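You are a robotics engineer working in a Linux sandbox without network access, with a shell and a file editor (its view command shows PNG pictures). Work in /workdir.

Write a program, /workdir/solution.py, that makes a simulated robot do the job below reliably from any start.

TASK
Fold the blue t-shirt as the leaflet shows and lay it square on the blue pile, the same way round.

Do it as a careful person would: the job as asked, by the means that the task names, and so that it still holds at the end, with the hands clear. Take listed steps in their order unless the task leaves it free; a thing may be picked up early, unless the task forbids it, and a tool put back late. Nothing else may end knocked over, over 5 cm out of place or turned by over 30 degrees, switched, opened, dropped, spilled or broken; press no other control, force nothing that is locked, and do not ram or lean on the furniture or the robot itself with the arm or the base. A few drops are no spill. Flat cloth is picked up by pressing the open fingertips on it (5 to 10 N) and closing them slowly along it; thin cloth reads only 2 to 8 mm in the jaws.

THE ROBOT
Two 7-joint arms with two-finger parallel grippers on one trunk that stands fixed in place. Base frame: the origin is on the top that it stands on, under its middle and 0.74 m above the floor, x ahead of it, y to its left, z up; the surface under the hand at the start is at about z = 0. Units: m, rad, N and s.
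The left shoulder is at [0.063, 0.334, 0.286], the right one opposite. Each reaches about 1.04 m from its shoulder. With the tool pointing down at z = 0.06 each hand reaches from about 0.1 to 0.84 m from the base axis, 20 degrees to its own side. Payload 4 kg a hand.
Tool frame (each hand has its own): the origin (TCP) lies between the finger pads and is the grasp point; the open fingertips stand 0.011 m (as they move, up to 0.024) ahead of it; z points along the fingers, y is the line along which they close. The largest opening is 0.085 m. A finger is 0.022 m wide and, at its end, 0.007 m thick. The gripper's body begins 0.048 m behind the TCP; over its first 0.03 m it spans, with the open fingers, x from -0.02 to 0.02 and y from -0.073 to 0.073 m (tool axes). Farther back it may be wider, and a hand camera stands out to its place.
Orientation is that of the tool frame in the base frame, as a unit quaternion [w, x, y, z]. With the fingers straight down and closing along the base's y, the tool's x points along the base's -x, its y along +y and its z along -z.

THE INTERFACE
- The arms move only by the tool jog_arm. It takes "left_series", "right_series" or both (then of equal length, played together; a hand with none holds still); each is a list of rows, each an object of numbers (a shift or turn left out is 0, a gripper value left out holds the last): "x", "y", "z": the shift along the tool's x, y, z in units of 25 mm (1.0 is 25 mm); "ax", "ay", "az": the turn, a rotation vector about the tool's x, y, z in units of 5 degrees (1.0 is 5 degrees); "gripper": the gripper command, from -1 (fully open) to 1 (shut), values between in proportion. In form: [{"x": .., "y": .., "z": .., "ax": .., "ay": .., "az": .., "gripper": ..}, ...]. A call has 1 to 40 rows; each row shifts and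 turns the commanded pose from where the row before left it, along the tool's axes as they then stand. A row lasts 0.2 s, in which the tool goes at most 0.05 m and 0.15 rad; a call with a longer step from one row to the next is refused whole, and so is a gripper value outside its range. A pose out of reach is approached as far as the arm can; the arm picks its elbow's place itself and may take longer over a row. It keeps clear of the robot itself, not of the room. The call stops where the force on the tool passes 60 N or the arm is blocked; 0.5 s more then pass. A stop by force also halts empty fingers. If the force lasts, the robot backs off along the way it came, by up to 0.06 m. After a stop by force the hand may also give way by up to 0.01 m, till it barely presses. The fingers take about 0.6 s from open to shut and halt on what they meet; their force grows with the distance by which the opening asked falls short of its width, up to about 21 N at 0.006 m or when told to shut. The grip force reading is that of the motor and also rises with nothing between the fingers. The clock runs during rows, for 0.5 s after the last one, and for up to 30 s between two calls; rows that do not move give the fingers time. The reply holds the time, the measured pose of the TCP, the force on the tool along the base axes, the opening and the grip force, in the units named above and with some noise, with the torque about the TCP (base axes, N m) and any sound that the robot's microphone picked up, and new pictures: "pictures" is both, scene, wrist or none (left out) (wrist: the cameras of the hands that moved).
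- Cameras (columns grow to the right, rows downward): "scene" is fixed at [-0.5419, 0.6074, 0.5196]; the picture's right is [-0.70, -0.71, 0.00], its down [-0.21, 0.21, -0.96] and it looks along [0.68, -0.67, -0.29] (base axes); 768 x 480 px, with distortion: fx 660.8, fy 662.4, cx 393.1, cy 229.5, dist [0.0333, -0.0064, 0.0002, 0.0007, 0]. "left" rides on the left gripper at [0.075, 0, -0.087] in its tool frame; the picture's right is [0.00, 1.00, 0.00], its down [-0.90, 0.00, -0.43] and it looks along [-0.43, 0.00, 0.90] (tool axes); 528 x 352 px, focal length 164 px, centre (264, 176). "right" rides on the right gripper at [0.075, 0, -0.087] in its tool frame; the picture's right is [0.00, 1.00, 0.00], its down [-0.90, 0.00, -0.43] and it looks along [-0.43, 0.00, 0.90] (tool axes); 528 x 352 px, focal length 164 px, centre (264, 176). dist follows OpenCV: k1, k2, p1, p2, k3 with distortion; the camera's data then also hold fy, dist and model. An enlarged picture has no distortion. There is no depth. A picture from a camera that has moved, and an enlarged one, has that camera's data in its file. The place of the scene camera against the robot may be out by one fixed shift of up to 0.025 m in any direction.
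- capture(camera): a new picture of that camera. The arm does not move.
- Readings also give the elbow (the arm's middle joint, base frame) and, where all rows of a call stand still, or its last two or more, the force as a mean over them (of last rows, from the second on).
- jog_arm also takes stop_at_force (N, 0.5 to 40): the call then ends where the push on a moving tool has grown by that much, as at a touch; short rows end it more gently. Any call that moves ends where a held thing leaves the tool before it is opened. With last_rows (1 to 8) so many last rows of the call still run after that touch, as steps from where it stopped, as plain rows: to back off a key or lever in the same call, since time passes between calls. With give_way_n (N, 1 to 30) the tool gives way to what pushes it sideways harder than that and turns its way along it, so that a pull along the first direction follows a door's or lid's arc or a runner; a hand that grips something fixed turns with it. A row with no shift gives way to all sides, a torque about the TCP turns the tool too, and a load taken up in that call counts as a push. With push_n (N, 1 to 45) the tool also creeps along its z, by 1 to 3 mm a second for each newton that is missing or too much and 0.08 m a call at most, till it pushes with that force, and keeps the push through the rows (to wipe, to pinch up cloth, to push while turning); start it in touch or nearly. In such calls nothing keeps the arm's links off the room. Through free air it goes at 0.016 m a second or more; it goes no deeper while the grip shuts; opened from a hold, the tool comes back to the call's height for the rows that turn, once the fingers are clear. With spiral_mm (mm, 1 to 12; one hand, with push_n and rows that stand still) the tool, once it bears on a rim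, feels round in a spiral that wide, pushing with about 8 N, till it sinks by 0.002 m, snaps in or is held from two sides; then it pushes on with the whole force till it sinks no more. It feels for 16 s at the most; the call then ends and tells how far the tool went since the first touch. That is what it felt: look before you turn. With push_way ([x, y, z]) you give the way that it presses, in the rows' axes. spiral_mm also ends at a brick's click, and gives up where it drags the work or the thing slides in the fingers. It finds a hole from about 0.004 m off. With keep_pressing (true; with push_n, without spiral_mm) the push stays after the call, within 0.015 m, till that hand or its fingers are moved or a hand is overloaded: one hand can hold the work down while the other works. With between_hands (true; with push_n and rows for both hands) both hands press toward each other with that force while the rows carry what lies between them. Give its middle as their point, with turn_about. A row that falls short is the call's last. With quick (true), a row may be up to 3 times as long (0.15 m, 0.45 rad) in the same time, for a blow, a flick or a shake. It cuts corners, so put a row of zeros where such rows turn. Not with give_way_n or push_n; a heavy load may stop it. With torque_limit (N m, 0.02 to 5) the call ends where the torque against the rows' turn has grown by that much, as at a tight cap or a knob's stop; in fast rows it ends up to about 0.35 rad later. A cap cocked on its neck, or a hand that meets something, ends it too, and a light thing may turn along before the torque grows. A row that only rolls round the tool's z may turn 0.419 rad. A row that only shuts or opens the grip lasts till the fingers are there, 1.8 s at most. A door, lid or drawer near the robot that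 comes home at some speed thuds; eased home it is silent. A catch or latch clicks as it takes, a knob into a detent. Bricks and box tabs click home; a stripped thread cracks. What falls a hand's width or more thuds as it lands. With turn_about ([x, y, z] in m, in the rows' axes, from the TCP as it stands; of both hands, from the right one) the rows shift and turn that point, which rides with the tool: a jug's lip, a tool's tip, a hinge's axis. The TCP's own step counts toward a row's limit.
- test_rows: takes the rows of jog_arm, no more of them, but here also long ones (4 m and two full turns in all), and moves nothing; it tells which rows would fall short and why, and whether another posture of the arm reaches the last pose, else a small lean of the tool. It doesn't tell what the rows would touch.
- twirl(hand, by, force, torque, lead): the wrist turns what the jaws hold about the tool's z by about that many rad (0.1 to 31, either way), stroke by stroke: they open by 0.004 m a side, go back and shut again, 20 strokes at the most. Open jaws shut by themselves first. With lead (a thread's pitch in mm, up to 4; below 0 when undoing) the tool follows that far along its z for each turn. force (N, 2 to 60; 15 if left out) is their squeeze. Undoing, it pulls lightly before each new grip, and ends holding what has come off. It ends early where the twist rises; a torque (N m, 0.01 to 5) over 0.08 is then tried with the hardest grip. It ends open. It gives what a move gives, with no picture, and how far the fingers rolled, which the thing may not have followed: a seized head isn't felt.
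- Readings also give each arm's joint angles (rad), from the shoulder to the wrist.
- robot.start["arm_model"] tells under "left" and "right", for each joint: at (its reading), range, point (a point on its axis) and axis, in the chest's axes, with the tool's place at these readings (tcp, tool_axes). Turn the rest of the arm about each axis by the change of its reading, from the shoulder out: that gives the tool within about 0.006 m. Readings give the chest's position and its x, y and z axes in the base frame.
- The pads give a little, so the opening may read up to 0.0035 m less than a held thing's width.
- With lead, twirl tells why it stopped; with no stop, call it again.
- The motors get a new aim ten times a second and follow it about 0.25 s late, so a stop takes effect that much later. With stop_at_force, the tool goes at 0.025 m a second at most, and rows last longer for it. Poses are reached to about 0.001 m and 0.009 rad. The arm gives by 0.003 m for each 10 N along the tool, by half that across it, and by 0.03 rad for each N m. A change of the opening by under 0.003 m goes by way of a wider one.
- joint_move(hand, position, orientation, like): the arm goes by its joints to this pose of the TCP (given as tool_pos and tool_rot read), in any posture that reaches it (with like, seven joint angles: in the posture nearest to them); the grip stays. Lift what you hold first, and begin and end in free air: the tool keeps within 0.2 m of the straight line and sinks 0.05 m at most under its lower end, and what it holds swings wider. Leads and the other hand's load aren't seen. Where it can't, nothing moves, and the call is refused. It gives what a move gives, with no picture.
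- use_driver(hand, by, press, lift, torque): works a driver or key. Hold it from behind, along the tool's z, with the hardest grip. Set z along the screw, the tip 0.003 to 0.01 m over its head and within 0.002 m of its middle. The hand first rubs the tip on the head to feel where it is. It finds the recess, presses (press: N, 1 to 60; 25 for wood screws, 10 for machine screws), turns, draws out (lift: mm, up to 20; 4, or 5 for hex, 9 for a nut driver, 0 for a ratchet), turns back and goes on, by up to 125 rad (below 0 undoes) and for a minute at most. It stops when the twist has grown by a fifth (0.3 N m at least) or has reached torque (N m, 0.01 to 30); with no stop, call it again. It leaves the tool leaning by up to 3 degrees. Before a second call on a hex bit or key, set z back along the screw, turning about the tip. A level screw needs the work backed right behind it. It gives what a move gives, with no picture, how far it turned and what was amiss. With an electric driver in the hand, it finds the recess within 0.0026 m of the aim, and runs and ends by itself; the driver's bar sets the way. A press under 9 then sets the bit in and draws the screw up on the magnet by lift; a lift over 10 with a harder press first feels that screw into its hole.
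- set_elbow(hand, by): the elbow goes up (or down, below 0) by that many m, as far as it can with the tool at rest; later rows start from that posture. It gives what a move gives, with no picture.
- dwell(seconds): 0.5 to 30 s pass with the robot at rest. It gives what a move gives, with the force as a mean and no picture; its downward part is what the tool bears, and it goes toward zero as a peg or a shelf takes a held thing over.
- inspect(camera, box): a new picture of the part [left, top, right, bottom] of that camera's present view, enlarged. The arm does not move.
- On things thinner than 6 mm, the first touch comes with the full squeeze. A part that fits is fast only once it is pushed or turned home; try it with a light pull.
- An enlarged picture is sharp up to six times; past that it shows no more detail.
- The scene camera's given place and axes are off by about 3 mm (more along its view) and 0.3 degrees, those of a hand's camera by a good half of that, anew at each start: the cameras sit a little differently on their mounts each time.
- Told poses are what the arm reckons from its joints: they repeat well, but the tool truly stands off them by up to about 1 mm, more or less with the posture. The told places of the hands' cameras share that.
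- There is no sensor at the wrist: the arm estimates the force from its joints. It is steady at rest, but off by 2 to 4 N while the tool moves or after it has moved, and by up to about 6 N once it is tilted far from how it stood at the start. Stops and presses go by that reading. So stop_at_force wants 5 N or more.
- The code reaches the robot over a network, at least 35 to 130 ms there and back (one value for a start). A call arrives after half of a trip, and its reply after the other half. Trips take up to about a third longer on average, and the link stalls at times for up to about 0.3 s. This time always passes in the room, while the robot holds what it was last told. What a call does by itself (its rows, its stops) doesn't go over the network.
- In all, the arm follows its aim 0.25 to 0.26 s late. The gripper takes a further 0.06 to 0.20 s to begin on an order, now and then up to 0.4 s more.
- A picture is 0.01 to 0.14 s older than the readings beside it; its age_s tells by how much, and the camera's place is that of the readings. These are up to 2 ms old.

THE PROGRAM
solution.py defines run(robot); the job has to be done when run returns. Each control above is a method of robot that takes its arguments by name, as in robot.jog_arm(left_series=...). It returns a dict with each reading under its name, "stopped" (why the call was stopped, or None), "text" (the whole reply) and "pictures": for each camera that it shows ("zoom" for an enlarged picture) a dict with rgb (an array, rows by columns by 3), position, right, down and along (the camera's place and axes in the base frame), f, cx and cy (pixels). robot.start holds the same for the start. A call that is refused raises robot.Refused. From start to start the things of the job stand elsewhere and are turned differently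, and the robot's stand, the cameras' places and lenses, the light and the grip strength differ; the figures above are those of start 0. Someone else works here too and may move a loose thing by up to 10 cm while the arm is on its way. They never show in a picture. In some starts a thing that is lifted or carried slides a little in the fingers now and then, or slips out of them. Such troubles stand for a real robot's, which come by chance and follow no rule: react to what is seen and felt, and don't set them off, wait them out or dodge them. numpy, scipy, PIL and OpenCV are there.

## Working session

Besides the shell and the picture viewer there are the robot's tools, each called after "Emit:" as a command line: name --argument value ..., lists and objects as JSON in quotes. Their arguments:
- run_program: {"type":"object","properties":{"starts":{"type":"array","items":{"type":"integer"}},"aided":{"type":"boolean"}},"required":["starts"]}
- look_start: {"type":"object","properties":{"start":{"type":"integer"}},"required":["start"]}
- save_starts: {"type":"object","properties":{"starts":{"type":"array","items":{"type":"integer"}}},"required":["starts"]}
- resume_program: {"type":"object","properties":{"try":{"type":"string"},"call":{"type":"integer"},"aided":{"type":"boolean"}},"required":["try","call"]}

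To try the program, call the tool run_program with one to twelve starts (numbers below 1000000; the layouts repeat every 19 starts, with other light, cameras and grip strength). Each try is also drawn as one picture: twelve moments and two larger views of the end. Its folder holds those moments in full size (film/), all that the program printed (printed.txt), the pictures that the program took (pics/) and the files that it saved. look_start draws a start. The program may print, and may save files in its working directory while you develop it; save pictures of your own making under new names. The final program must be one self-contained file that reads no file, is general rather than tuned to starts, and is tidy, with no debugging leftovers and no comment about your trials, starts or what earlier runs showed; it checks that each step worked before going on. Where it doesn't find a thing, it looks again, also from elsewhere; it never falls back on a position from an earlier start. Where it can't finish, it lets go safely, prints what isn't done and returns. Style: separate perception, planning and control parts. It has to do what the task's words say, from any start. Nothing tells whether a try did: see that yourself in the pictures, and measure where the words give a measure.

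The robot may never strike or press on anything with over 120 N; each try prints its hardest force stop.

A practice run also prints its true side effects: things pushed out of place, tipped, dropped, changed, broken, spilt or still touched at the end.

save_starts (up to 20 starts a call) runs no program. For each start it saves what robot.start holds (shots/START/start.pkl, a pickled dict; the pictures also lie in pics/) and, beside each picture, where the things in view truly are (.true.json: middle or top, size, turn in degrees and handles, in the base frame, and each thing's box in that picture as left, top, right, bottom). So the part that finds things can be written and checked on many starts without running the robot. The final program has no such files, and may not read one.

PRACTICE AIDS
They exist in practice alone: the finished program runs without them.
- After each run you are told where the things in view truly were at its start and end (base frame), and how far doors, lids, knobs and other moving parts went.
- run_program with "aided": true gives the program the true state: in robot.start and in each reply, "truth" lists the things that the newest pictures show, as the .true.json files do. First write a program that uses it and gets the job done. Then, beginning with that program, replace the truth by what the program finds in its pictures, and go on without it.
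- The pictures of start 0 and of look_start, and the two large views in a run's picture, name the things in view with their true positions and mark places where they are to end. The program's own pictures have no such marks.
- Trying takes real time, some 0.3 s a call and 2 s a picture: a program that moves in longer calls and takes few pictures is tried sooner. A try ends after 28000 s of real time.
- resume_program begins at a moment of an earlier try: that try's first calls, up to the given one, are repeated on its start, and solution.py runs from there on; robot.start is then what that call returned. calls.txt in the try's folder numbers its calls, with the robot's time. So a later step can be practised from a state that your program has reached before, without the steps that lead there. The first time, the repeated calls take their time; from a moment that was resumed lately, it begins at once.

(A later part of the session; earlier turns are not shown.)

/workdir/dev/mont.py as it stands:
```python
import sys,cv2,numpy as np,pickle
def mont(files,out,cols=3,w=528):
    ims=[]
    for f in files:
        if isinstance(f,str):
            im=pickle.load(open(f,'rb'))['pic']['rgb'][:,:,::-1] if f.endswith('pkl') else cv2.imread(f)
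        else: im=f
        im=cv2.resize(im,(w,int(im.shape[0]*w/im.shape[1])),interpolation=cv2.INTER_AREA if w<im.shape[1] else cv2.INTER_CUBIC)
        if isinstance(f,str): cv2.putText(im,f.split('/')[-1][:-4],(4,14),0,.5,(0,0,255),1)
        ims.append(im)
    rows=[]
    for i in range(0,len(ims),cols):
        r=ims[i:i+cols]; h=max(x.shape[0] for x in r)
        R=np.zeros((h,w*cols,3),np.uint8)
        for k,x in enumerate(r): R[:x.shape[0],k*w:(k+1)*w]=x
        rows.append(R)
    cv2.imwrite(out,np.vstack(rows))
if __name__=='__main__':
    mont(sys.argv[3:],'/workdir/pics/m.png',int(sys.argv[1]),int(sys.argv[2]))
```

```bash
cd /workdir && cat src/c_arms.py && cat dev/shim.py dev/build.py dev/mkx.py dev/ed.py dev/t11.py
```

```text
# ======================================================================================================================
# Planning: the arms and the room
# ======================================================================================================================

TIP = .024
FINGER_WIDTH, FINGER_THICKNESS = .022, .007
# Spheres that cover a hand and its wrist: x, y, z in the tool frame, and the radius.
HAND_SPHERES = np.array([
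    (0, 0, .005, .018), (0, .025, -.03, .022), (0, -.025, -.03, .022), (0, .048, -.068, .022), (0, -.048, -.068, .022),
    (0, 0, -.11, .045), (.08, 0, -.102, .025), (-.035, 0, -.106, .027), (.058, .026, -.156, .024),
    (.058, -.026, -.156, .024), (0, 0, -.16, .04), (0, 0, -.21, .04), (0, 0, -.26, .045), (0, 0, -.31, .058)])
# Spheres that cover an arm: their shares of the shoulder, the elbow and the wrist, and the radius.
LINK_SPHERES = np.array([
    (.62, .38, 0, .053), (.5, .5, 0, .05), (.34, .66, 0, .05), (.17, .83, 0, .056), (0, 1, 0, .07),
    (0, .75, .25, .056), (0, .5, .5, .048), (0, .25, .75, .046)])
RADII = np.r_[HAND_SPHERES[:, 3], LINK_SPHERES[:, 3]]
# The robot picks its elbow's place itself, so the links may stray this far from their planned places.
STRAY = np.r_[np.zeros(len(HAND_SPHERES)), .025 * LINK_SPHERES[:, 1]]
# Nearer than this to a joint's stop, the robot swings its elbow away.
JOINT_MARGINS = np.array([.35, .15, .35, .08, .35, .1, .35])
# The robot's fixed parts as capsules (end, end, radius): the mast with its foot, bracket and head, and the arms' columns.
TRUNK = [((0, 0, 0), (0, 0, .06), .038), ((.045, 0, .1), (-.12, 0, .1), .022), ((-.005, 0, .13), (-.26, 0, .8), .033),
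         ((-.12, 0, .8), (-.27, 0, .8), .07),
         ((.06, .33, 0), (.06, .33, .2), .05), ((.06, .33, .25), (.06, .33, .295), .072),
         ((.06, -.33, 0), (.06, -.33, .2), .05), ((.06, -.33, .25), (.06, -.33, .295), .072)]
# Where the hands wait. From there the left camera overlooks the table in front of the robot.
REST = {'left': (np.array([.32, -.045, .48]), tool_frame(0.)),
        'right': (np.array([.34, -.52, .45]), tool_frame(0., (-10 * DEG, 0.)))}


def about(axis, angle):
    return turn(np.asarray(angle)[..., None] * np.asarray(axis, float))


class Arm:
    """Kinematics of one arm, for whole batches of postures."""

    def __init__(self, model, chest, chest_axes):
        chest_axes = np.array(chest_axes)
        self.at = np.array(model['at'])
        self.low, self.high = np.array(model['range']).T
        points = np.array(chest) + np.array(model['point'] + [model['tcp']]) @ chest_axes
        self.base, self.links = points[0], np.diff(points, axis=0)
        self.axes = unit(np.array(model['axis']) @ chest_axes)
        self.tool = Rotation.from_matrix((np.array(model['tool_axes']) @ chest_axes).T).as_matrix()
        self.skews = np.array([np.cross(np.eye(3), axis) for axis in self.axes])
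        joints, axes, self.upright_tool = (part[0] for part in self.frames(np.zeros((1, 7))))
        self.signs = np.sign(axes.sum(1))
        self.shoulder = raised(self.base, joints[1, 2])
        self.upper, self.fore, self.hand = np.diff(joints[[1, 3, 5, 7], 2])

    def frames(self, q):
        """The joints' places followed by the TCP, the joints' axes, and the tool's rotation."""
        change = (q - self.at)[:, :, None, None]
        turns = np.eye(3) + np.sin(change) * self.skews + (1 - np.cos(change)) * (self.skews @ self.skews)
        joints, axes = np.empty((len(q), 8, 3)), np.empty((len(q), 7, 3))
        joints[:, 0], rotation = self.base, np.eye(3)
        for i in range(7):
            rotation = rotation @ turns[:, i]
            axes[:, i] = rotation @ self.axes[i]
            joints[:, i + 1] = joints[:, i] + rotation @ self.links[i]
        return joints, axes, rotation @ self.tool

    def pose(self, q):
        joints, _, rotation = self.frames(q[None])
        return joints[0, 7], rotation[0]

    def step(self, q, position, rotation):
        """The least joint motion toward a pose, as the robot itself takes it."""
        joints, axes, now = self.frames(q)
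        spin = rotation @ now.swapaxes(1, 2)
        spin = (spin - spin.swapaxes(1, 2))[:, [2, 0, 1], [1, 2, 0]] / 2
        error = np.concatenate([position - joints[:, 7], .3 * spin], 1)
        jacobian = np.concatenate([np.cross(axes, joints[:, 7:] - joints[:, :7]), .3 * axes], 2)
        weights = np.linalg.solve(jacobian.swapaxes(1, 2) @ jacobian + 2e-4 * np.eye(6), error[..., None])
        change = (jacobian @ weights)[..., 0]
        return q + change / np.maximum(np.abs(change).max(1, keepdims=True) / .5, 1)

    def stretch(self, position, rotation):
        """The distance from the shoulder to the wrist, as a share of the straight arm."""
        return length(position - self.hand * rotation[..., 2] - self.shoulder) / (self.upper + self.fore)

    def within_reach(self, position, rotation):
        """The pose's position, drawn toward the shoulder where the arm is too short for it."""
        line = position - self.hand * rotation[..., 2] - self.shoulder
        return position - line * np.maximum(1 - .992 / self.stretch(position, rotation), 0)[..., None]

    def posture(self, position, rotation, swivel):
        """Joint angles for poses, with the elbow swung by `swivel` from its highest place."""
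        position = self.within_reach(position, rotation)
        line = position - self.hand * rotation[..., 2] - self.shoulder
        reach, line = length(line)[:, None], unit(line)
        side = unit(np.cross(UP, line))
        out = np.cos(swivel)[:, None] * np.cross(line, side) + np.sin(swivel)[:, None] * side
        foot = (reach ** 2 + self.upper ** 2 - self.fore ** 2) / (2 * reach)
        upper = foot * line + np.sqrt(np.maximum(self.upper ** 2 - foot ** 2, 1e-6)) * out
        fore = unit(reach * line - upper)
        upper = unit(upper)
        hinge = unit(np.cross(upper, fore))
        upper_frame = np.stack([np.cross(hinge, upper), hinge, upper], -1)
        fore_frame = np.stack([np.cross(hinge, fore), hinge, fore], -1)
        q = np.column_stack([*self.ball_angles(upper_frame, 2), np.arccos((upper * fore).sum(1)),
                             *self.ball_angles(fore_frame.swapaxes(1, 2) @ rotation @ self.upright_tool.T, 0)])
        q = q * self.signs
        for _ in range(2):
            q = self.step(q, position, rotation)
        return q

    @staticmethod
    def ball_angles(rotation, small):
        """The z-y-z angles of rotations, on the branch that keeps the angle numbered `small` away from its stops."""
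        first, last = bearing(rotation[:, :, 2]), bearing(rotation[:, 2] * (-1, 1, 1))
        angles = np.array([first, np.arccos(np.clip(rotation[:, 2, 2], -1, 1)), last])
        other = np.array([wrap(first + math.pi), -angles[1], wrap(last + math.pi)])
        return np.where(np.abs(angles[small]) > 2.4, other, angles)

    def spheres(self, q):
        joints, _, rotation = self.frames(q.reshape(-1, 7))
        hand = joints[:, 7:] + HAND_SPHERES[:, :3] @ rotation.swapaxes(1, 2)
        centres = np.concatenate([hand, LINK_SPHERES[:, :3] @ joints[:, [1, 3, 5]]], 1)
        return centres.reshape(q.shape[:-1] + (-1, 3)).astype(np.float32)

    def room_in_joints(self, q):
        return np.minimum(q - self.low, self.high - q)


def outside(*faces):
    """The signed distance from a box-like body, given the signed distances from its faces."""
    faces = np.stack(np.broadcast_arrays(*faces))
    return np.sqrt((np.maximum(faces, 0) ** 2).sum(0)) + np.minimum(faces.max(0), 0)


def between(first, second):
    """The least gap between the spheres of two arms."""
    squares = (first ** 2).sum(-1)[..., None] + (second ** 2).sum(-1)[..., None, :] - 2 * first @ second.swapaxes(-1, -2)
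    return (np.sqrt(np.maximum(squares, 0)) - (RADII[:, None] + RADII).astype(np.float32)).min((-1, -2))


@dataclass
class Room:
    """What stands round the work. A wall is its outward normal and its distance from the origin."""
    walls: list = field(default_factory=list)
    leaflet: Frame = None
    pile: 'Pile' = None

    def distances(self, points):
        """The distance of the points from each obstacle, with the obstacles along the first axis."""
        x, y, z = (np.ascontiguousarray(points[..., k]) for k in range(3))
        found = []
        for start, end, radius in TRUNK:
            dx, dy, dz = x - start[0], y - start[1], z - start[2]
            run, rise = end[0] - start[0], end[2] - start[2]
            share = np.clip((dx * run + dz * rise) / (run ** 2 + rise ** 2), 0, 1)
            found.append(np.sqrt((dx - share * run) ** 2 + dy ** 2 + (dz - share * rise) ** 2) - radius)
        found = [np.min(found, 0)] + [offset - x * normal[0] - y * normal[1] for normal, offset in self.walls]
        if self.leaflet:
            depth, width, height = LEAFLET_SIZE
            back, side = np.moveaxis(self.leaflet.local(points), -1, 0)
            front = z * math.sin(LEAFLET_LEAN) - back * math.cos(LEAFLET_LEAN)
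            found.append(outside(np.maximum(front, back - depth), np.abs(side) - width / 2, z - height))
        if self.pile:
            sides = np.abs(self.pile.frame.local(points)) - self.pile.size / 2 - .005
            found.append(outside(sides[..., 0], sides[..., 1], z - self.pile.top))
        return np.array(found)

    def gaps(self, centres):
        """The least gap between an arm's spheres and each obstacle, the table last."""
        gaps = self.distances(centres) - RADII
        gaps[1:] -= STRAY
        if self.pile:
            gaps[-1, ..., 0] += .015
        table = centres[..., 1:, 2] - RADII[1:] + .012
        return np.concatenate([gaps.min(-1), table.min(-1)[None]])


def find_route(arms, room, hand, postures, goal):
    """Postures through which one arm gets to `goal` along straight lines of its joints; None if there is no free way."""
    arm, start = arms[hand], postures[hand]
    other = arms[OTHER[hand]].spheres(postures[OTHER[hand]])

    def gaps(q):
        centres = arm.spheres(q)
        return np.concatenate([room.gaps(centres), [between(centres, other), centres[..., 0, 2] - .08]])

    def free(first, second):
        first, second = np.broadcast_arrays(first, second)
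        passed = np.ones(len(first), bool)
        for count in (7, 50):
            if passed.any():
                lines = np.linspace(first[passed], second[passed], count)
                passed[passed] = (gaps(lines) >= wanted[:, None, None]).all((0, 1))
        return passed

    def travel(first, second):
        return length((second - first) * (1, 1, 1, 1, 1, 1, .4))

    wanted = np.minimum(gaps(np.array([start, goal])).min(1) - .003, .025)
    if free(start[None], goal[None])[0]:
        return [goal]
    random = np.random.default_rng(0)
    for spread in (.15, .3, .5):
        vias = start + np.clip(random.uniform(-.4, 1.4, (300, 1)) + random.normal(0, .3, (300, 7)), 0, 1) * (goal - start)
        vias = np.clip(vias + random.normal(0, spread, vias.shape), arm.low + JOINT_MARGINS, arm.high - JOINT_MARGINS)
        vias = vias[(gaps(vias) >= .025).all(0)]
        outward, homeward = free(start, vias), free(vias, goal)
        if len(both := vias[outward & homeward]):
            return [both[np.argmin(travel(start, both) + travel(both, goal))], goal]
        pairs = np.array(list(itertools.product(vias[outward], vias[homeward]))).reshape(-1, 2, 7)
        first, second = pairs.swapaxes(0, 1)
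        pairs = pairs[np.argsort(travel(start, first) + 2 * travel(first, second) + travel(second, goal))[:1500]]
        if len(pairs := pairs[free(pairs[:, 0], pairs[:, 1])]):
            return [*pairs[0], goal]
    return None




# ---- dev shim ----
import os as _os, pickle as _pickle, time as _time, traceback as _tb
_T0 = _time.time()
_S = dict(n=0, calls=0, truth={}, clock=0)
try: START = int(_os.getcwd().split('start')[-1].split('_')[0])
except Exception: START = 0
K = START // 19
def _fmt(x):
    if isinstance(x, (np.ndarray, float, np.floating)): return str(np.round(np.asarray(x, float), 3).tolist())
    return str(x)
def log(*a):
    with open('log.txt', 'a') as f: f.write('[%d t%.0f r%.0f] ' % (_S['calls'], _S['clock'], _time.time() - _T0) + ' '.join(map(_fmt, a)) + '\n')
def keep(name, **what):
    _S['n'] += 1
    what['truth'] = dict(_S['truth'])
    _pickle.dump(what, open('%03d_%s.pkl' % (_S['n'], name), 'wb'))
    t = _S['truth'].get('blue t-shirt')
    log('KEEP', _S['n'], name, *(('open', t.get('lies_open'), 'top', t['top_z']) if t else ()))
class _Robot:
    def __init__(s, r):
        s.r = r; s.Refused = r.Refused; s.start = dict(r.start); s.resumed = 'arm_model' not in s.start or len(s.start.get('pictures') or {}) < 3
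        if 'left_tool_pos' not in s.start: s.start.update(r.dwell(seconds=.5)); _S['calls'] += 1
        if s.resumed:
            s.start['arm_model'] = _MODEL
            s.start['pictures'] = {h: r.capture(camera=h)['pictures'][h] for h in HANDS}; _S['calls'] += 2
        s.see(s.start)
    def see(s, rep):
        for t in rep.get('truth') or []:
            if t['name'].startswith('folded') and t['centre'][2] < .045: continue
            _S['truth'][t['name']] = t
        _S['clock'] = rep.get('clock', _S['clock'])
    def __getattr__(s, name):
        def call(**k):
            _S['calls'] += 1
            try: rep = getattr(s.r, name)(**k)
            except s.Refused as e:
                _S['calls'] -= 1; log('REFUSED', name, e); raise
            s.see(rep)
            if 'left_tool_pos' in rep and name not in ('capture', 'inspect'):
                log('  .', name[:3], *['%s %s F%s g%.1f' % (h[0], np.round(rep[h + '_tool_pos'], 3).tolist(), np.round(rep[h + '_wrist_force']).astype(int).tolist(), rep[h + '_finger_gap'] * 1000) for h in HANDS])
                open('q.txt', 'a').write(repr((_S['calls'], [rep[h + '_joint angles'] for h in HANDS])) + '\n')
                for line in rep.get('text', '').split('\n'):
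                    if not line.startswith(('clock', 'left_', 'right_', 'chest', 'left joints', 'right joints', 'head pan')): log('   |', line)
            return rep
        return call
_run = run
def run(robot):
    robot = _Robot(robot)
    try: (experiment if 'experiment' in globals() else _run)(robot)
    except Exception: log('CRASH', ' ~ '.join(l.strip() for l in _tb.format_exc().splitlines() if '^^' not in l)[-450:])
    log('END')
import sys,glob,pickle
src=''.join(open(f).read() for f in sorted(glob.glob('/workdir/src/[a-y]*_*.py')))
if 'final' in sys.argv:
    src=''.join(l for l in src.splitlines(True) if not l.rstrip().endswith('#D')).rstrip()+'\n'
else:
    if '\ndef run(' not in src: src+='\ndef run(robot): pass\n'
    src+=open('/workdir/dev/shim.py').read()+'\n_MODEL=%r\n'%pickle.load(open('/workdir/shots/0/start.pkl','rb'))['arm_model']
    for f in sys.argv[1:]: src+=open(f).read()
compile(src,'solution.py','exec')
open('/workdir/solution.py','w').write(src); print('built',len(src.splitlines()))
# usage: mkx.py RUN body.py  -> builds solution.py for a resume, with job.room restored
import sys,subprocess,pickle,glob,numpy as np
run=sys.argv[1]
w,l,p,pl,size,top=pickle.load(open(glob.glob('/workdir/runs/%s/*room.pkl'%run)[0],'rb'))['state']
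fr=lambda f:'Frame(np.array(%r),%r)'%(np.array(f[0]).tolist(),float(f[1]))
open('/tmp/x_head.py','w').write('''
def resumed(robot):
    job=Job(robot); r=job.room
    r.walls=[(np.array(n),o) for n,o in %r]; r.leaflet=%s; r.pile=Pile(%s,np.array(%r),%r); job.place=job.frame=%s
    keep('room',pics=[],state=(r.walls, *[(f.origin, f.angle) for f in (r.leaflet, r.pile.frame, job.place)], r.pile.size, r.pile.top))
    return job
'''%([(np.array(n).tolist(),float(o)) for n,o in w],fr(l),fr(p),np.array(size).tolist(),float(top),fr(pl)))
subprocess.run(['python','/workdir/dev/build.py','/tmp/x_head.py']+sys.argv[2:])
def sub(f,a,b,cnt=1):
    s=open(f).read(); assert a in s,(f,a[:60]); open(f,'w').write(s.replace(a,b,cnt))
def cut(f,a,b,new):
    s=open(f).read(); i=s.index(a); j=s.index(b,i) if b else len(s); open(f,'w').write(s[:i]+new+s[j:])
A,B1,B2,C,D,E,F=('/workdir/src/'+n for n in('a_geometry.py','b1_room.py','b2_shirt.py','c_arms.py','d_strokes.py','e_control.py','f_job.py'))
exec(open('/workdir/dev/pl.py').read())
import os
out=[]
for f in sorted(glob.glob('/workdir/runs/02[25]_*/*look.pkl')):
    d=f.split('/')[-2]; P,place=from_run(d); k=pickle.load(open(f,'rb')); t=k['truth']['blue t-shirt']
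    if t['lies_open']<.74: continue
    c=find_cloth(k['pic'],P.room)
    if c.sun_showing>.1: continue
    s=find_shirt(c); v=c.view; F=s.frame
    shade=np.log(v.light+.02); ridge=np.abs(ndimage.gaussian_filter(shade,2)-ndimage.gaussian_filter(shade,6))
    l=F.local(v.points); inner=ndimage.binary_erosion(c.mask,iterations=14)&(np.abs(l[...,1])<.11)
    e=lambda a,b,o:F.local(c.edge(F.world((a,b)),o,.006,.1))
    W=[e(a,.15,F.across)[1]-e(a,-.15,-F.across)[1] for a in(.03,.11,.19)]
    H=[e(0,b,-F.along)[0] for b in(-.12,0,.12)]; S=[s.length-e(.4,b,F.along)[0] for b in(-.12,-.085,0,.085,.12)]
    print(d[2:].replace('start',''),f[-12:-9],'op%.2f top%.3f L%.3f col%.3f'%(t['lies_open'],t['top_z'],s.length,s.collar_width),'W',np.round(np.array(W)*1000),'H',np.round(np.array(H)*1000),'S',np.round(np.array(S)*1000),'wr %.3f %.3f'%((ridge[inner]>.05).mean(),(ridge[inner]>.03).mean()))
```

```bash
cd /workdir && cat dev/v.py dev/fin.py dev/pl.py dev/fake.py dev/t10.py; ls runs | tail -30
```

```text
# usage: v.py [-c cx,cy] [-r reach] [-n cols] [-z height] [-p px] files...  -> top views to pics/m.png ; -w raw pictures
import sys,pickle,glob
exec(open('/workdir/dev/pl.py').read())
a=sys.argv[1:]; o=dict(c='.26,-.05',r='.32',n='4',z='.004',p='400',w='0',o='m')
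while a and a[0].startswith('-'): o[a[0][1]]=a[1]; a=a[2:]
c=np.array(eval(o['c'])) if o['c'] not in('pile','shirt') else None; r=float(o['r']); px=int(o['p']); ims=[]
for f in a:
    d=pickle.load(open(f,'rb'))
    for pic in ([d['pic']] if 'pic' in d else d['pics']):
        if o['w']=='1':
            im=cv2.resize(pic['rgb'],(px,int(px*pic['rgb'].shape[0]/pic['rgb'].shape[1])),interpolation=cv2.INTER_AREA)
        else:
            cc=c
            if o['c']=='pile':
                cc=pickle.load(open(glob.glob(f.rsplit('/',1)[0]+'/*room.pkl')[0],'rb'))['state'][2][0] if glob.glob(f.rsplit('/',1)[0]+'/*room.pkl') else np.array(d['truth']['folded blue t-shirt']['centre'][:2])
            if o['c']=='shirt': cc=np.array(d['truth']['blue t-shirt']['centre'][:2])
            g=np.linspace(r,-r,px); P=np.stack(np.meshgrid(cc[0]+g,cc[1]+g,indexing='ij'),-1)
            im=sample(pic,pic['rgb'],raised(P,float(o['z'])))
        im=np.ascontiguousarray(im); cv2.putText(im,f.replace('runs/','').replace('.pkl','').replace('start',''),(3,14),0,.45,(255,0,0),1); ims.append(im)
n=int(o['n']); H=max(i.shape[0] for i in ims); ims=[np.pad(i,((0,H-i.shape[0]),(0,0),(0,0))) for i in ims]
while len(ims)%n: ims.append(ims[0]*0)
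cv2.imwrite('/workdir/pics/%s.png'%o['o'],np.vstack([np.hstack(ims[i:i+n]) for i in range(0,len(ims),n)])[...,::-1])
# top views of final pickles in the pile's true frame (collar up), with the true pile box (red) and +25 mm (green)
import sys
exec(open('/workdir/dev/pl.py').read())
ims=[]; px=int(sys.argv[1]); n=int(sys.argv[2])
for f in sys.argv[3:]:
    d=pickle.load(open(f,'rb')); pic=d['pic'] if 'pic' in d else d['pics'][0]
    st=pickle.load(open(glob.glob(f.rsplit('/',1)[0]+'/*room.pkl')[0],'rb'))['state']; mine=Frame(*st[2])
    t=d['truth'].get('folded blue t-shirt'); F=Frame(np.array(t['centre'][:2]),(t['yaw']+90)*DEG) if t else mine
    g=np.linspace(.17,-.17,px); P=F.world(np.stack(np.meshgrid(g,g,indexing='ij'),-1))
    im=np.ascontiguousarray(sample(pic,pic['rgb'],raised(P,.075)))
    to=lambda l:np.round((.17-np.array(l)[:,::-1])/.34*(px-1)).astype(np.int32)
    sq=np.array([(1,1),(1,-1),(-1,-1),(-1,1)])
    cv2.polylines(im,[to(sq*(.1145,.0945))],True,(255,0,0),1); cv2.polylines(im,[to(sq*(.1395,.1195))],True,(0,160,0),1)
    cv2.putText(im,f.replace('runs/','').replace('.pkl','').replace('start',''),(3,14),0,.45,(255,0,0),1); ims.append(im)
    if t: print(f,'my pile',F.local(mine.origin),round(wrap(mine.angle-F.angle)/DEG,1),st[4],round(st[5],3),'top',d['truth']['blue t-shirt']['top_z'])
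while len(ims)%n: ims.append(ims[0]*0)
cv2.imwrite('/workdir/pics/m.png',np.vstack([np.hstack(ims[i:i+n]) for i in range(0,len(ims),n)])[...,::-1])
import sys,pickle,time
sys.path.insert(0,'/workdir/dev')
import glob
exec(''.join(open(f).read() for f in sorted(glob.glob('/workdir/src/[a-y]*_*.py'))))
from lay import things
from mont import mont
np.set_printoptions(precision=3,suppress=True,linewidth=160)
if 'Pile' not in globals():
    @dataclass
    class Pile:
        frame:Frame
        size:np.ndarray
        top:float
def log(*a): pass
def keep(*a,**k): pass
A_={0:.62,3:.6,7:.62,10:.65,11:.6}
def setup(s):
    st=pickle.load(open(f'/workdir/shots/{s}/start.pkl','rb'))
    arms={h:Arm(st['arm_model'][h],st['chest position'],st['chest axes']) for h in HANDS}
    T=things(s); l=T['leaflet']; p=T.get('folded blue t-shirt',dict(centre=[.061,-.564],yaw=-99))
    a=(l['yaw']+90)*DEG
    room=Room([(heading(0.),A_[s])] if s in A_ else [(heading(45*DEG),.445)],Frame(np.array(l['centre'][:2])-heading(a)*.0965,a),Pile(Frame(np.array(p['centre'][:2]),(p['yaw']+90)*DEG),np.array([.229,.189]),.062))
    n=-left_of(room.walls[0][0]); room.walls.append((n,room.pile.frame.origin@n+.22))
    return st,arms,room
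def desc(pl):
    out=[]
    for h in HANDS:
        P=pl.poses[h]; tl=lambda R:round(math.degrees(math.acos(-R[2,2])))
        out.append('%s@%s yaw%4d tilt %s'%(h[0],pl.pinches[h].point,bearing(P[0][1][:,0])/DEG,[tl(P[i][1]) for i in(1,len(P)//2,-2)]))
    return 'cost %6.1f strain %.2f '%(pl.cost,pl.strain)+' '.join(out)+' '+str(pl.settings)
def side(F,sg,ws=.2):
    inw=-sg*F.across
    return Fold([edge_pinch(F.world((.025,sg*.15)),inw),edge_pinch(F.world((.31,sg*ws)),inw)],Frame(F.world((0,sg*.092)),bearing(inw)),25*DEG,.012,.004)
def hem(F):
    return Fold([edge_pinch(F.world((0,sg*.07)),F.along) for sg in(-1,1)],Frame(F.world((.205,0)),F.angle),35*DEG,.025,.004)
def over(F,pile):
    ps=[edge_pinch(F.world((.415,sg*.07)),-F.along) for sg in(-1,1)]
    end=Frame(pile.frame.world((.08,0)),pile.frame.angle)
    return Lay(ps,.145,.2,[Lay.start(ps,end,1)],[.008,.008,.04],None,.062,30*DEG,.02)
def why(P,pl):
    out=[];c={}
    for h in HANDS:
        q=pl.postures[h];a=P.arms[h];c[h]=a.spheres(q);g=P.room.gaps(c[h])
        names=['trunk']+['wall%d'%i for i in range(len(P.room.walls))]+['leaf','pile','table']
        for n,x in zip(names,g):
            if x.min()<.021: out.append('%s:%s%.0f@%d'%(h[0],n,x.min()*1000,x.argmin()))
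        j=a.room_in_joints(q)
        for k in range(7):
            if j[:,k].min()<.085: out.append('%s:q%d %.2f@%d'%(h[0],k+1,j[:,k].min(),j[:,k].argmin()))
        s=np.array([a.stretch(*p) for p in pl.poses[h]])
        if s.max()>.98: out.append('%s:far%.3f@%d'%(h[0],s.max(),s.argmax()))
    b=between(c['left'],c['right'])
    if b.min()<.021: out.append('arms%.0f@%d'%(b.min()*1000,b.argmin()))
    return ' '.join(out)
def load(f): return pickle.load(open(glob.glob('/workdir/runs/'+f)[0],'rb'))
def from_run(d):
    s=int(d.split('start')[-1])%19; st=pickle.load(open(f'/workdir/shots/{s}/start.pkl','rb'))
    arms={h:Arm(st['arm_model'][h],st['chest position'],st['chest axes']) for h in HANDS}
    w,l,p,pl,size,top=load(d+'/*room.pkl')['state']
    room=Room(w,Frame(*l),Pile(Frame(*p),size,top))
    return Planner(arms,room),Frame(*pl)
# runs the Job against a kinematic stand-in, with recorded pictures, to catch coding errors
exec(open('/workdir/dev/pl.py').read())
def log(*a):
    if a[0] in('PLAN','SHIRT','PACKET','ONPILE','REPOSTURE','MISSED'): print(*[np.round(x,3) if isinstance(x,(float,np.ndarray)) else x for x in a][:3])
class R:
    class Refused(Exception): pass
    def __init__(s,d):
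        s.start=pickle.load(open(f"/workdir/shots/{int(d.split('start')[1])%19}/start.pkl",'rb')); st=s.start
        s.arms={h:Arm(st['arm_model'][h],st['chest position'],st['chest axes']) for h in HANDS}; s.q={h:np.array(st[h+'_joint angles']) for h in HANDS}; s.g=dict(left=.085,right=.085)
    def rep(s):
        r=dict(stopped=None,text='')
        for h in HANDS:
            p,Ro=s.arms[h].pose(s.q[h]); r.update({h+'_tool_pos':p,h+'_tool_rot':np.roll(Rotation.from_matrix(Ro).as_quat(),1),h+'_finger_gap':max(s.g[h],.0025),h+'_joint angles':s.q[h],h+'_wrist_force':[0,0,0]})
        return r
    def jog_arm(s,**k):
        for h in HANDS:
            p,Ro=s.arms[h].pose(s.q[h])
            for r in k.get(h+'_series',[]):
                d=np.array([r['x'],r['y'],r['z']])*.025; a=np.array([r['ax'],r['ay'],r['az']])*5*DEG; assert length(d)<=.05 and length(a)<=.15
                p=p+Ro@d; Ro=Ro@turn(a)
                for _ in range(3): s.q[h]=s.arms[h].step(s.q[h][None],p[None],Ro[None])[0]
                if 'gripper' in r: s.g[h]=(1-r['gripper'])*.0425
        return s.rep()
    def joint_move(s,hand,like,**k): s.q[hand]=np.array(like); return s.rep()
    def capture(s,camera,box=None): return dict(pictures={camera:s.start['pictures'][camera]})
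    inspect=capture
d=sys.argv[1]; r=R(d); job=Job(r); P,job.place=from_run(d); job.room.__dict__.update(P.room.__dict__)
looks=iter(sorted(glob.glob(f'/workdir/runs/{d}/*look.pkl'))) if len(sys.argv)<3 else iter([f'/workdir/runs/{d}/{int(n):03d}_look.pkl' for n in sys.argv[2:]])
def look(): job.body.rest(); return find_cloth(pickle.load(open(next(looks),'rb'))['pic'],job.room)
job.look=look; job.survey=lambda:None; edge_shift=lambda *a:0.
op=job.over_pile
def over(): op(); f=load(d+'/*final.pkl'); return f.get('pic') or f['pics'][0]
job.over_pile=over
job.do()
job.room.pile.frame.origin=job.room.pile.frame.world((-.06,0)); job.square_up(True); job.over_pile(); job.let_go()
exec(open('/workdir/dev/pl.py').read())
for s in (45,49,41,38,53,54,43,39,66,46,51,56):
    P,place=from_run('025_start%d'%s); pile=P.room.pile
    packet=Pile(Frame(place.world((SHIRT_LENGTH-.11,0)),place.angle),np.array([.22,.19]),0.)
    t=time.time(); pl=P.plan(TurnOver(packet,pile))
    print(s,'%.1fs cost %.1f strain %.2f'%(time.time()-t,pl.cost,pl.strain),pl.mode,pl.settings,[[round(math.degrees(math.acos(-pl.poses[h][i][1][2, 2]))) for i in (1, len(pl.poses[h]) // 2, -2)] for h in HANDS],why(P,pl))
021_start47
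022_start20
022_start24
022_start26
022_start27
022_start30
022_start34
022_start35
022_start47
023_start20
023_start26
023_start30
023_start47
024_start20
025_start38
025_start39
025_start41
025_start43
025_start45
025_start46
025_start49
025_start51
025_start53
025_start54
025_start56
025_start66
026_start53
027_start53
028_start53
029_start53
```

```bash
cd /workdir && cat runs/02[2-9]_*/log.txt | grep -E "   \||REFUSED|CRASH" | sed -E 's/^\[[^]]*\] //' | sed -E 's/[0-9]+(\.[0-9]+)?/N/g' | cut -c1-330 | sort | uniq -c | sort -rn | head -40
```

```text
     17 REFUSED joint_move it found no way there; nothing moved
      4 CRASH Traceback (most recent call last): ~ File "solution.py", line N, in run ~ try: (experiment if 'experiment' in globals() else _run)(robot) ~ File "solution.py", line N, in run ~ Job(robot).do() ~ File "solution.py", line N, in do ~ raise Trouble('the shirt will not lie flat') ~ <run_path>.Trouble: the shirt will not lie fla
      3    | left hand out of reach, approached as far as the arm can: row N (row N: the arm would meet the other arm; short by N m and N rad)
      2 CRASH ion.py", line N, in perform ~ self.take_hold(plan, cloth) ~ File "solution.py", line N, in take_hold ~ body.travel({hand: plan.postures[hand][N] for hand in HANDS}) ~ File "solution.py", line N, in travel ~ self.swing(hand, posture) ~ File "solution.py", line N, in swing ~ raise Trouble(f'the {hand} arm cannot get there: {
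      2    | the left upper arm leant on something, up to N N
      2    | stops so far: N
      2    | stopped in row N (left hand): the arm was blocked (upper arm on something outside); the commanded pose is now the measured one
      2    | hardest press of base, trunk or arm so far: N N
      1 CRASH ~ File "solution.py", line N, in look ~ self.body.rest() ~ File "solution.py", line N, in rest ~ self.travel_to(REST) ~ File "solution.py", line N, in travel_to ~ self.travel({hand: self.arms[hand].posture(position[None], rotation[None], np.zeros(N))[N] ~ for hand, (position, rotation) in poses.items()}) ~ File "solution.p
      1 CRASH y", line N, in spread_once ~ self.perform(plan if plan and plan.safe and plan.cost < N else self.shake_plan(cloth), cloth) ~ File "solution.py", line N, in perform ~ self.follow(plan, first, -N) ~ File "solution.py", line N, in follow ~ body.play(paths, plan.stroke.speed) ~ File "solution.py", line N, in play ~ raise Troub
      1 CRASH xperiment ~ b.rest(); b.set_fingers(dict(left=N.,right=N.)) ~ File "solution.py", line N, in rest ~ self.travel_to(REST) ~ File "solution.py", line N, in travel_to ~ self.travel({hand: self.arms[hand].posture(position[None], rotation[None], np.zeros(N))[N] ~ for hand, (position, rotation) in poses.items()}) ~ File "solutio
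      1 CRASH solution.py", line N, in do ~ self.fold(frame) ~ File "solution.py", line N, in fold ~ self.perform(turn_over(frame, self.room.pile, cloth.edge), cloth) ~ File "solution.py", line N, in perform ~ self.body.play({hand: plan.poses[hand][N:-N] for hand in HANDS}, stroke.speed) ~ File "solution.py", line N, in play ~ raise Tro
      1 CRASH run ~ try: (experiment if 'experiment' in globals() else _run)(robot) ~ File "solution.py", line N, in experiment ~ job=resumed(robot); body=job.body ~ File "solution.py", line N, in resumed ~ job=Job(robot); r=job.room ~ File "solution.py", line N, in __init__ ~ self.body = Body(robot) ~ File "solution.py", line N, in __i
      1 CRASH n.py", line N, in run ~ Job(robot).do() ~ File "solution.py", line N, in do ~ self.fold(frame) ~ File "solution.py", line N, in fold ~ self.perform(turn_over(frame, self.room.pile, cloth.edge), cloth) ~ File "solution.py", line N, in perform ~ self.take_hold(plan, cloth) ~ File "solution.py", line N, in take_hold ~ raise T
      1 CRASH m_lay(corners, cloth.print_showing > .N, self.place), cloth) ~ File "solution.py", line N, in perform ~ self.body.play({hand: plan.poses[hand][N:-N] for hand in HANDS}, stroke.speed) ~ File "solution.py", line N, in play ~ raise Trouble(self.reading['stopped'] or 'a hand fell short of its way') ~ <run_path>.Trouble: stoppe
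      1 CRASH ing(hand, posture) ~ File "solution.py", line N, in swing ~ self.swing(hand, (self.postures()[hand] + posture) / N, splits - N) ~ File "solution.py", line N, in swing ~ self.swing(hand, (self.postures()[hand] + posture) / N, splits - N) ~ File "solution.py", line N, in swing ~ raise Trouble(f'the {hand} arm cannot get ther
      1 CRASH ead_once ~ self.cloth = self.look() ~ File "solution.py", line N, in look ~ self.body.rest() ~ File "solution.py", line N, in rest ~ self.travel(self.reaching(REST)) ~ File "solution.py", line N, in travel ~ self.swing(hand, posture) ~ File "solution.py", line N, in swing ~ raise Trouble(f'the {hand} arm cannot get there: 
      1 CRASH e N, in turn_over ~ self.perform(self.plan(TurnOver(self.packet, self.setback, self.room.pile, self.cloth.edge)), self.cloth) ~ File "solution.py", line N, in perform ~ self.follow(plan, N, first) ~ File "solution.py", line N, in follow ~ body.play(paths, plan.stroke.speed) ~ File "solution.py", line N, in play ~ raise Tro
      1 CRASH d plan.cost < N else self.shake_plan(cloth), cloth) ~ File "solution.py", line N, in perform ~ stroke.span = self.feel_span(stroke.widest) ~ File "solution.py", line N, in feel_span ~ body.play(paths) ~ File "solution.py", line N, in play ~ raise Trouble(self.reading['stopped'] or 'a hand fell short of its way') ~ <run_pat
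      1 CRASH attempt(self.turn_over) ~ File "solution.py", line N, in attempt ~ return step(*arguments) ~ File "solution.py", line N, in turn_over ~ self.perform(self.plan(TurnOver(self.packet, self.setback, self.room.pile, self.cloth.edge)), self.cloth) ~ File "solution.py", line N, in perform ~ self.take_hold(plan, cloth) ~ File "sol
      1 CRASH Traceback (most recent call last): ~ File "solution.py", line N, in run ~ try: (experiment if 'experiment' in globals() else _run)(robot) ~ File "solution.py", line N, in run ~ Job(robot).do() ~ File "solution.py", line N, in do ~ self.square_up(True) or self.square_up(False) ~ File "solution.py", line N, in square_up ~ ra
      1 CRASH ) ~ File "solution.py", line N, in experiment ~ b.rest() ~ File "solution.py", line N, in rest ~ self.travel_to(REST) ~ File "solution.py", line N, in travel_to ~ self.travel({hand: self.arms[hand].posture(position[None], rotation[None], np.zeros(N))[N] ~ for hand, (position, rotation) in poses.items()}) ~ File "solution.p
      1 CRASH  in run ~ Job(robot).do() ~ File "solution.py", line N, in do ~ frame = self.spread() ~ File "solution.py", line N, in spread ~ self.perform(hem_lay(corners, cloth.print_showing > .N, self.place), cloth) ~ File "solution.py", line N, in perform ~ self.take_hold(plan, cloth) ~ File "solution.py", line N, in take_hold ~ rais
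      1 CRASH  N, in do ~ self.fold(frame) ~ File "solution.py", line N, in fold ~ self.perform(side_fold(frame, side, cloth.edge), cloth) ~ File "solution.py", line N, in perform ~ self.take_hold(plan, cloth) ~ File "solution.py", line N, in take_hold ~ body.travel({hand: plan.postures[hand][N] for hand in HANDS}) ~ File "solution.py",
      1    | stops so far: N, the hardest at N N
      1    | stopped in row N (right hand): the held thing left the tool; the commanded pose is now the measured one
      1    | stopped (right hand): the force on the tool passed its limit at N N (the readings are from after the stop); the commanded pose is now the measured one
      1    | left hand out of reach, approached as far as the arm can: row N (row N: the arm would meet the robot's body; short by N m and N rad)
```

```bash
cd /workdir && grep -vE "^\[[^]]*\]    \|" runs/028_start53/log.txt | cut -c1-200 | head -50; tail -5 runs/025_start53/log.txt | cut -c1-200
```

```text
[2 t322 r4] KEEP 1 room open 0.27 top 0.042
[2 t322 r4] travel []
[4 t322 r6] KEEP 2 look open 0.27 top 0.042
[4 t322 r9] PLAN TurnOver cost 20.6 strain 0.04 [0.0, 0.0, 1.0] [-0.001, -0.0, -0.08, -1.0, 0.013, -0.036, 0.035] [[7, 23, 37], [6, 26, 41]]
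[4 t322 r9] travel ['left', 'right']
[5 t336 r25]   . joi l [0.261, -0.103, 0.141] F[2, 0, -1] g85.1 r [0.34, -0.52, 0.45] F[-1, 1, -1] g85.1
[6 t342 r34]   . joi l [0.261, -0.103, 0.141] F[2, 1, 0] g85.1 r [0.396, -0.157, 0.141] F[0, 0, -3] g85.1
[7 t343 r37]   . jog l [0.271, -0.094, 0.081] F[0, -2, 0] g32.9 r [0.395, -0.144, 0.08] F[1, 1, -2] g32.9
[8 t343 r38] KEEP 3 hover open 0.27 top 0.042
[8 t343 r38] hover agree 0.904 0.003
[9 t343 r39] KEEP 4 hover open 0.27 top 0.042
[9 t343 r39] hover agree 0.987 -0.001
[10 t344 r64]   . jog l [0.272, -0.103, 0.03] F[-1, 1, 4] g32.9 r [0.39, -0.146, 0.03] F[-1, 0, 8] g33.1
[11 t346 r125]   . jog l [0.269, -0.115, 0.032] F[2, 2, 6] g8.5 r [0.387, -0.156, 0.032] F[0, 5, 10] g8.7
[12 t352 r298]   . jog l [0.269, -0.115, 0.032] F[2, 2, 5] g8.5 r [0.387, -0.155, 0.032] F[1, 5, 10] g8.7
[12 t352 r298] dev 0.021 0.047
[13 t355 r370]   . jog l [0.325, -0.222, 0.303] F[1, -2, 0] g7.1 r [0.442, -0.284, 0.297] F[-2, 4, -2] g7.1
[13 t355 r370] dev 0.039 0.142
[14 t356 r398]   . jog l [0.402, -0.312, 0.302] F[0, -2, 0] g7.1 r [0.516, -0.38, 0.297] F[-4, 4, -2] g7.1
[17 t356 r406] KEEP 5 hang open 0.09 top 0.299
[17 t356 r406] dev 0.052 0.113
[18 t359 r480]   . jog l [0.292, -0.528, 0.099] F[3, 1, 1] g7.1 r [0.399, -0.609, 0.089] F[-2, 5, 2] g7.6
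[20 t359 r491] KEEP 6 held open 0.27 top 0.101
[21 t360 r529]   . jog l [0.292, -0.529, 0.097] F[1, -1, 0] g40.0 r [0.398, -0.609, 0.089] F[-1, 5, 2] g40.7
[21 t360 r529] dev 0.03 0.107
[22 t362 r558]   . jog l [0.27, -0.526, 0.197] F[2, 0, -2] g40.0 r [0.377, -0.65, 0.19] F[-1, 3, -2] g40.5
[22 t362 r559] travel ['left', 'right']
[23 t372 r571]   . joi l [0.32, -0.045, 0.48] F[0, 0, 1] g40.0 r [0.377, -0.649, 0.189] F[-3, 3, -1] g40.5
[24 t375 r574]   . joi l [0.32, -0.045, 0.48] F[-1, 1, 1] g40.0 r [0.337, -0.467, 0.33] F[1, 1, -3] g40.5
[26 t375 r578] KEEP 7 final open 0.28 top 0.099
[26 t375 r578] ONPILE [0.026, 0.006] 1
[26 t375 r578] END
[155 t426 r2119]   . jog l [0.229, -0.258, 0.029] F[-1, -1, 3] g5.5 r [0.316, -0.303, 0.03] F[0, 1, -1] g6.0
[156 t427 r2134]   . jog l [0.229, -0.258, 0.029] F[-1, -1, 4] g2.3 r [0.317, -0.303, 0.03] F[0, 2, 1] g0.0
[156 t427 r2134] MISSED a pinch came up empty
[156 t427 r2134] CRASH attempt(self.turn_over) ~ File "solution.py", line 1392, in attempt ~ return step(*arguments) ~ File "solution.py", line 1472, in turn_over ~ self.perform(self.plan(TurnOver(sel
[156 t427 r2134] END
```

```bash
cd /workdir && python dev/fin.py 380 3 runs/028_start53/*final.pkl runs/029_start53/*final.pkl; grep -n "stopped\|out of reach" runs/025_*/log.txt | cut -c1-260
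```

```text
runs/028_start53/007_final.pkl my pile [0.001 0.003] 3.4 [0.214 0.176] 0.058 top 0.099
runs/029_start53/007_final.pkl my pile [-0.  0.] 1.4 [0.214 0.176] 0.058 top 0.106
runs/029_start53/010_final.pkl my pile [-0.  0.] 1.4 [0.214 0.176] 0.058 top 0.101
runs/025_start38/log.txt:213:[143 t358 r1959]    | left hand out of reach, approached as far as the arm can: row 12 (row 12: the arm would meet the other arm; short by 0.012 m and 0.017 rad)
runs/025_start41/log.txt:47:[24 t109 r1085]    | stopped in row 1 (right hand): the held thing left the tool; the commanded pose is now the measured one
runs/025_start41/log.txt:48:[24 t109 r1085] CRASH d plan.cost < 120 else self.shake_plan(cloth), cloth) ~ File "solution.py", line 1355, in perform ~ stroke.span = self.feel_span(stroke.widest) ~ File "solution.py", line 1377, in feel_span ~ body.play(paths) ~
runs/025_start45/log.txt:235:[157 t386 r2145]    | left hand out of reach, approached as far as the arm can: row 10 (row 10: the arm would meet the other arm; short by 0.006 m and 0.0 rad)
runs/025_start45/log.txt:236:[157 t386 r2145] CRASH e 1472, in turn_over ~ self.perform(self.plan(TurnOver(self.packet, self.setback, self.room.pile, self.cloth.edge)), self.cloth) ~ File "solution.py", line 1361, in perform ~ self.follow(plan, 2, first) ~ Fil
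runs/025_start66/log.txt:94:[53 t172 r1214]    | left hand out of reach, approached as far as the arm can: row 13 (row 13: the arm would meet the robot's body; short by 0.019 m and 0.017 rad)
runs/025_start66/log.txt:95:[53 t172 r1214] CRASH y", line 1438, in spread_once ~ self.perform(plan if plan and plan.safe and plan.cost < 120 else self.shake_plan(cloth), cloth) ~ File "solution.py", line 1363, in perform ~ self.follow(plan, first, -2) ~ File 
```

View /workdir/pics/m.png

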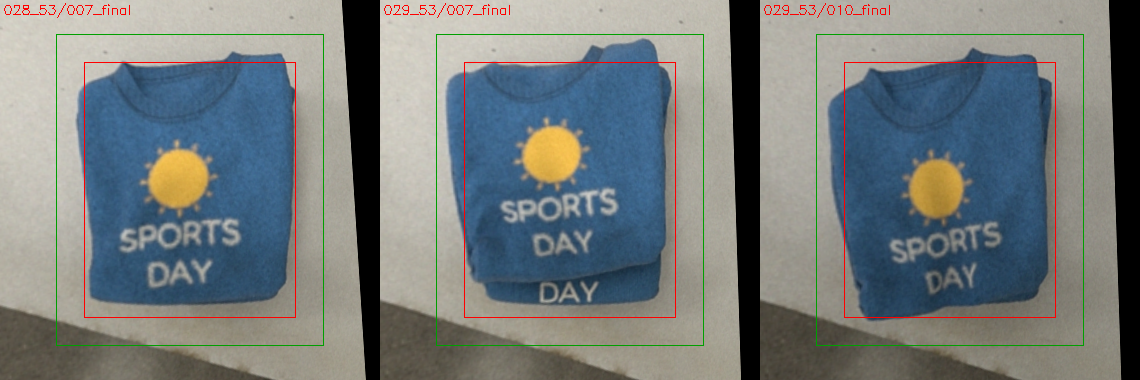

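```bash
cd /workdir && python dev/t11.py | grep "^5_" | cut -c1-150; grep -c REPOSTURE runs/025_*/log.txt | tr '\n' ' '; python dev/v.py -c shirt -r .3 -n 6 -p 300 $(python dev/t11.py | grep "^5_" | awk '{split($1,a,"_"); print "runs/025_start" a[2] "/" $2 "_look.pkl"}')
```

```text
5_38 010 op0.86 top0.031 L0.434 col0.074 W [301. 300. 290.] H [6. 1. 1.] S [52. 29.  4. 24. 37.] wr 0.029 0.067
5_39 010 op0.76 top0.047 L0.438 col0.024 W [233. 255. 267.] H [  0. -12.  12.] S [63. 39. -2. 47. 79.] wr 0.191 0.355
5_43 010 op0.78 top0.043 L0.394 col0.059 W [270. 288. 298.] H [-13.  -1.   3.] S [60. 40.  3. 34. 61.] wr 0.239 0.405
5_43 014 op0.82 top0.037 L0.398 col0.066 W [292. 299. 304.] H [-7. -1.  8.] S [52. 34.  3. 32. 42.] wr 0.216 0.379
5_43 018 op0.84 top0.034 L0.397 col0.065 W [294. 303. 306.] H [-3.  1.  8.] S [42. 28.  8. 21. 36.] wr 0.198 0.372
5_43 022 op0.82 top0.031 L0.398 col0.076 W [295. 306. 307.] H [-6. -0.  5.] S [43. 27.  5. 24. 40.] wr 0.169 0.290
5_45 010 op0.90 top0.030 L0.408 col0.085 W [309. 303. 308.] H [  7.   0. -14.] S [51. 34.  5. 21. 35.] wr 0.105 0.176
5_46 006 op0.76 top0.043 L0.424 col0.009 W [282. 295. 305.] H [-3. -0. -1.] S [80. 67. 28. 45. 94.] wr 0.094 0.198
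5_46 010 op0.90 top0.049 L0.436 col0.091 W [310. 320. 321.] H [-6. -1. 11.] S [43. 26.  8. 13. 25.] wr 0.003 0.020
5_46 014 op0.91 top0.044 L0.437 col0.093 W [311. 319. 322.] H [-2. -1.  3.] S [41. 26.  9. 15. 26.] wr 0.008 0.027
5_46 018 op0.92 top0.045 L0.437 col0.096 W [314. 317. 321.] H [-3. -1.  3.] S [41. 25. 10. 14. 26.] wr 0.001 0.011
5_46 022 op0.92 top0.045 L0.435 col0.099 W [312. 316. 321.] H [ 3. -1.  2.] S [37. 23. 10. 12. 26.] wr 0.001 0.010
5_49 010 op0.83 top0.034 L0.393 col0.074 W [281. 292. 305.] H [ 2.  1. -5.] S [53. 31.  5. 23. 37.] wr 0.224 0.353
5_49 014 op0.82 top0.036 L0.390 col0.086 W [299. 302. 312.] H [ 2.  2. -4.] S [43. 28.  5. 21. 33.] wr 0.168 0.274
5_49 018 op0.81 top0.040 L0.391 col0.089 W [300. 301. 311.] H [-0.  1. -2.] S [42. 27.  4. 20. 34.] wr 0.174 0.280
5_49 022 op0.82 top0.034 L0.390 col0.092 W [296. 302. 313.] H [ -2.   1. -14.] S [43. 27.  5. 19. 33.] wr 0.186 0.286
5_53 006 op0.84 top0.034 L0.421 col0.021 W [295. 303. 307.] H [ 0. -2.  4.] S [64. 53. 12. 29. 66.] wr 0.055 0.160
5_53 010 op0.94 top0.024 L0.431 col0.087 W [314. 315. 318.] H [-4.  1.  2.] S [46. 30.  9. 15. 26.] wr 0.001 0.013
5_54 010 op0.77 top0.050 L0.424 col0.041 W [245. 282. 293.] H [71. -8.  4.] S [47. 33.  9. 22. 35.] wr 0.179 0.288
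5_54 014 op0.79 top0.044 L0.423 col0.096 W [301. 288. 269.] H [20. -4. -4.] S [49. 40.  2. 13. 25.] wr 0.168 0.286
5_54 018 op0.93 top0.022 L0.434 col0.097 W [298. 307. 311.] H [-0.  0. -1.] S [33. 19.  9. 19. 31.] wr 0.010 0.042
5_54 022 op0.92 top0.022 L0.430 col0.102 W [307. 312. 313.] H [ 2. -0. -3.] S [34. 19.  8. 16. 28.] wr 0.000 0.012
runs/025_start38/log.txt:0 runs/025_start39/log.txt:1 runs/025_start41/log.txt:0 runs/025_start43/log.txt:0 runs/025_start45/log.txt:0 runs/025_start46/log.txt:1 runs/025_start49/log.txt:0 runs/025_start51/log.txt:0 runs/025_start53/log.txt:0 runs/025_start54/log.txt:0 runs/025_start56/log.txt:0 runs/025_start66/log.txt:0 
```

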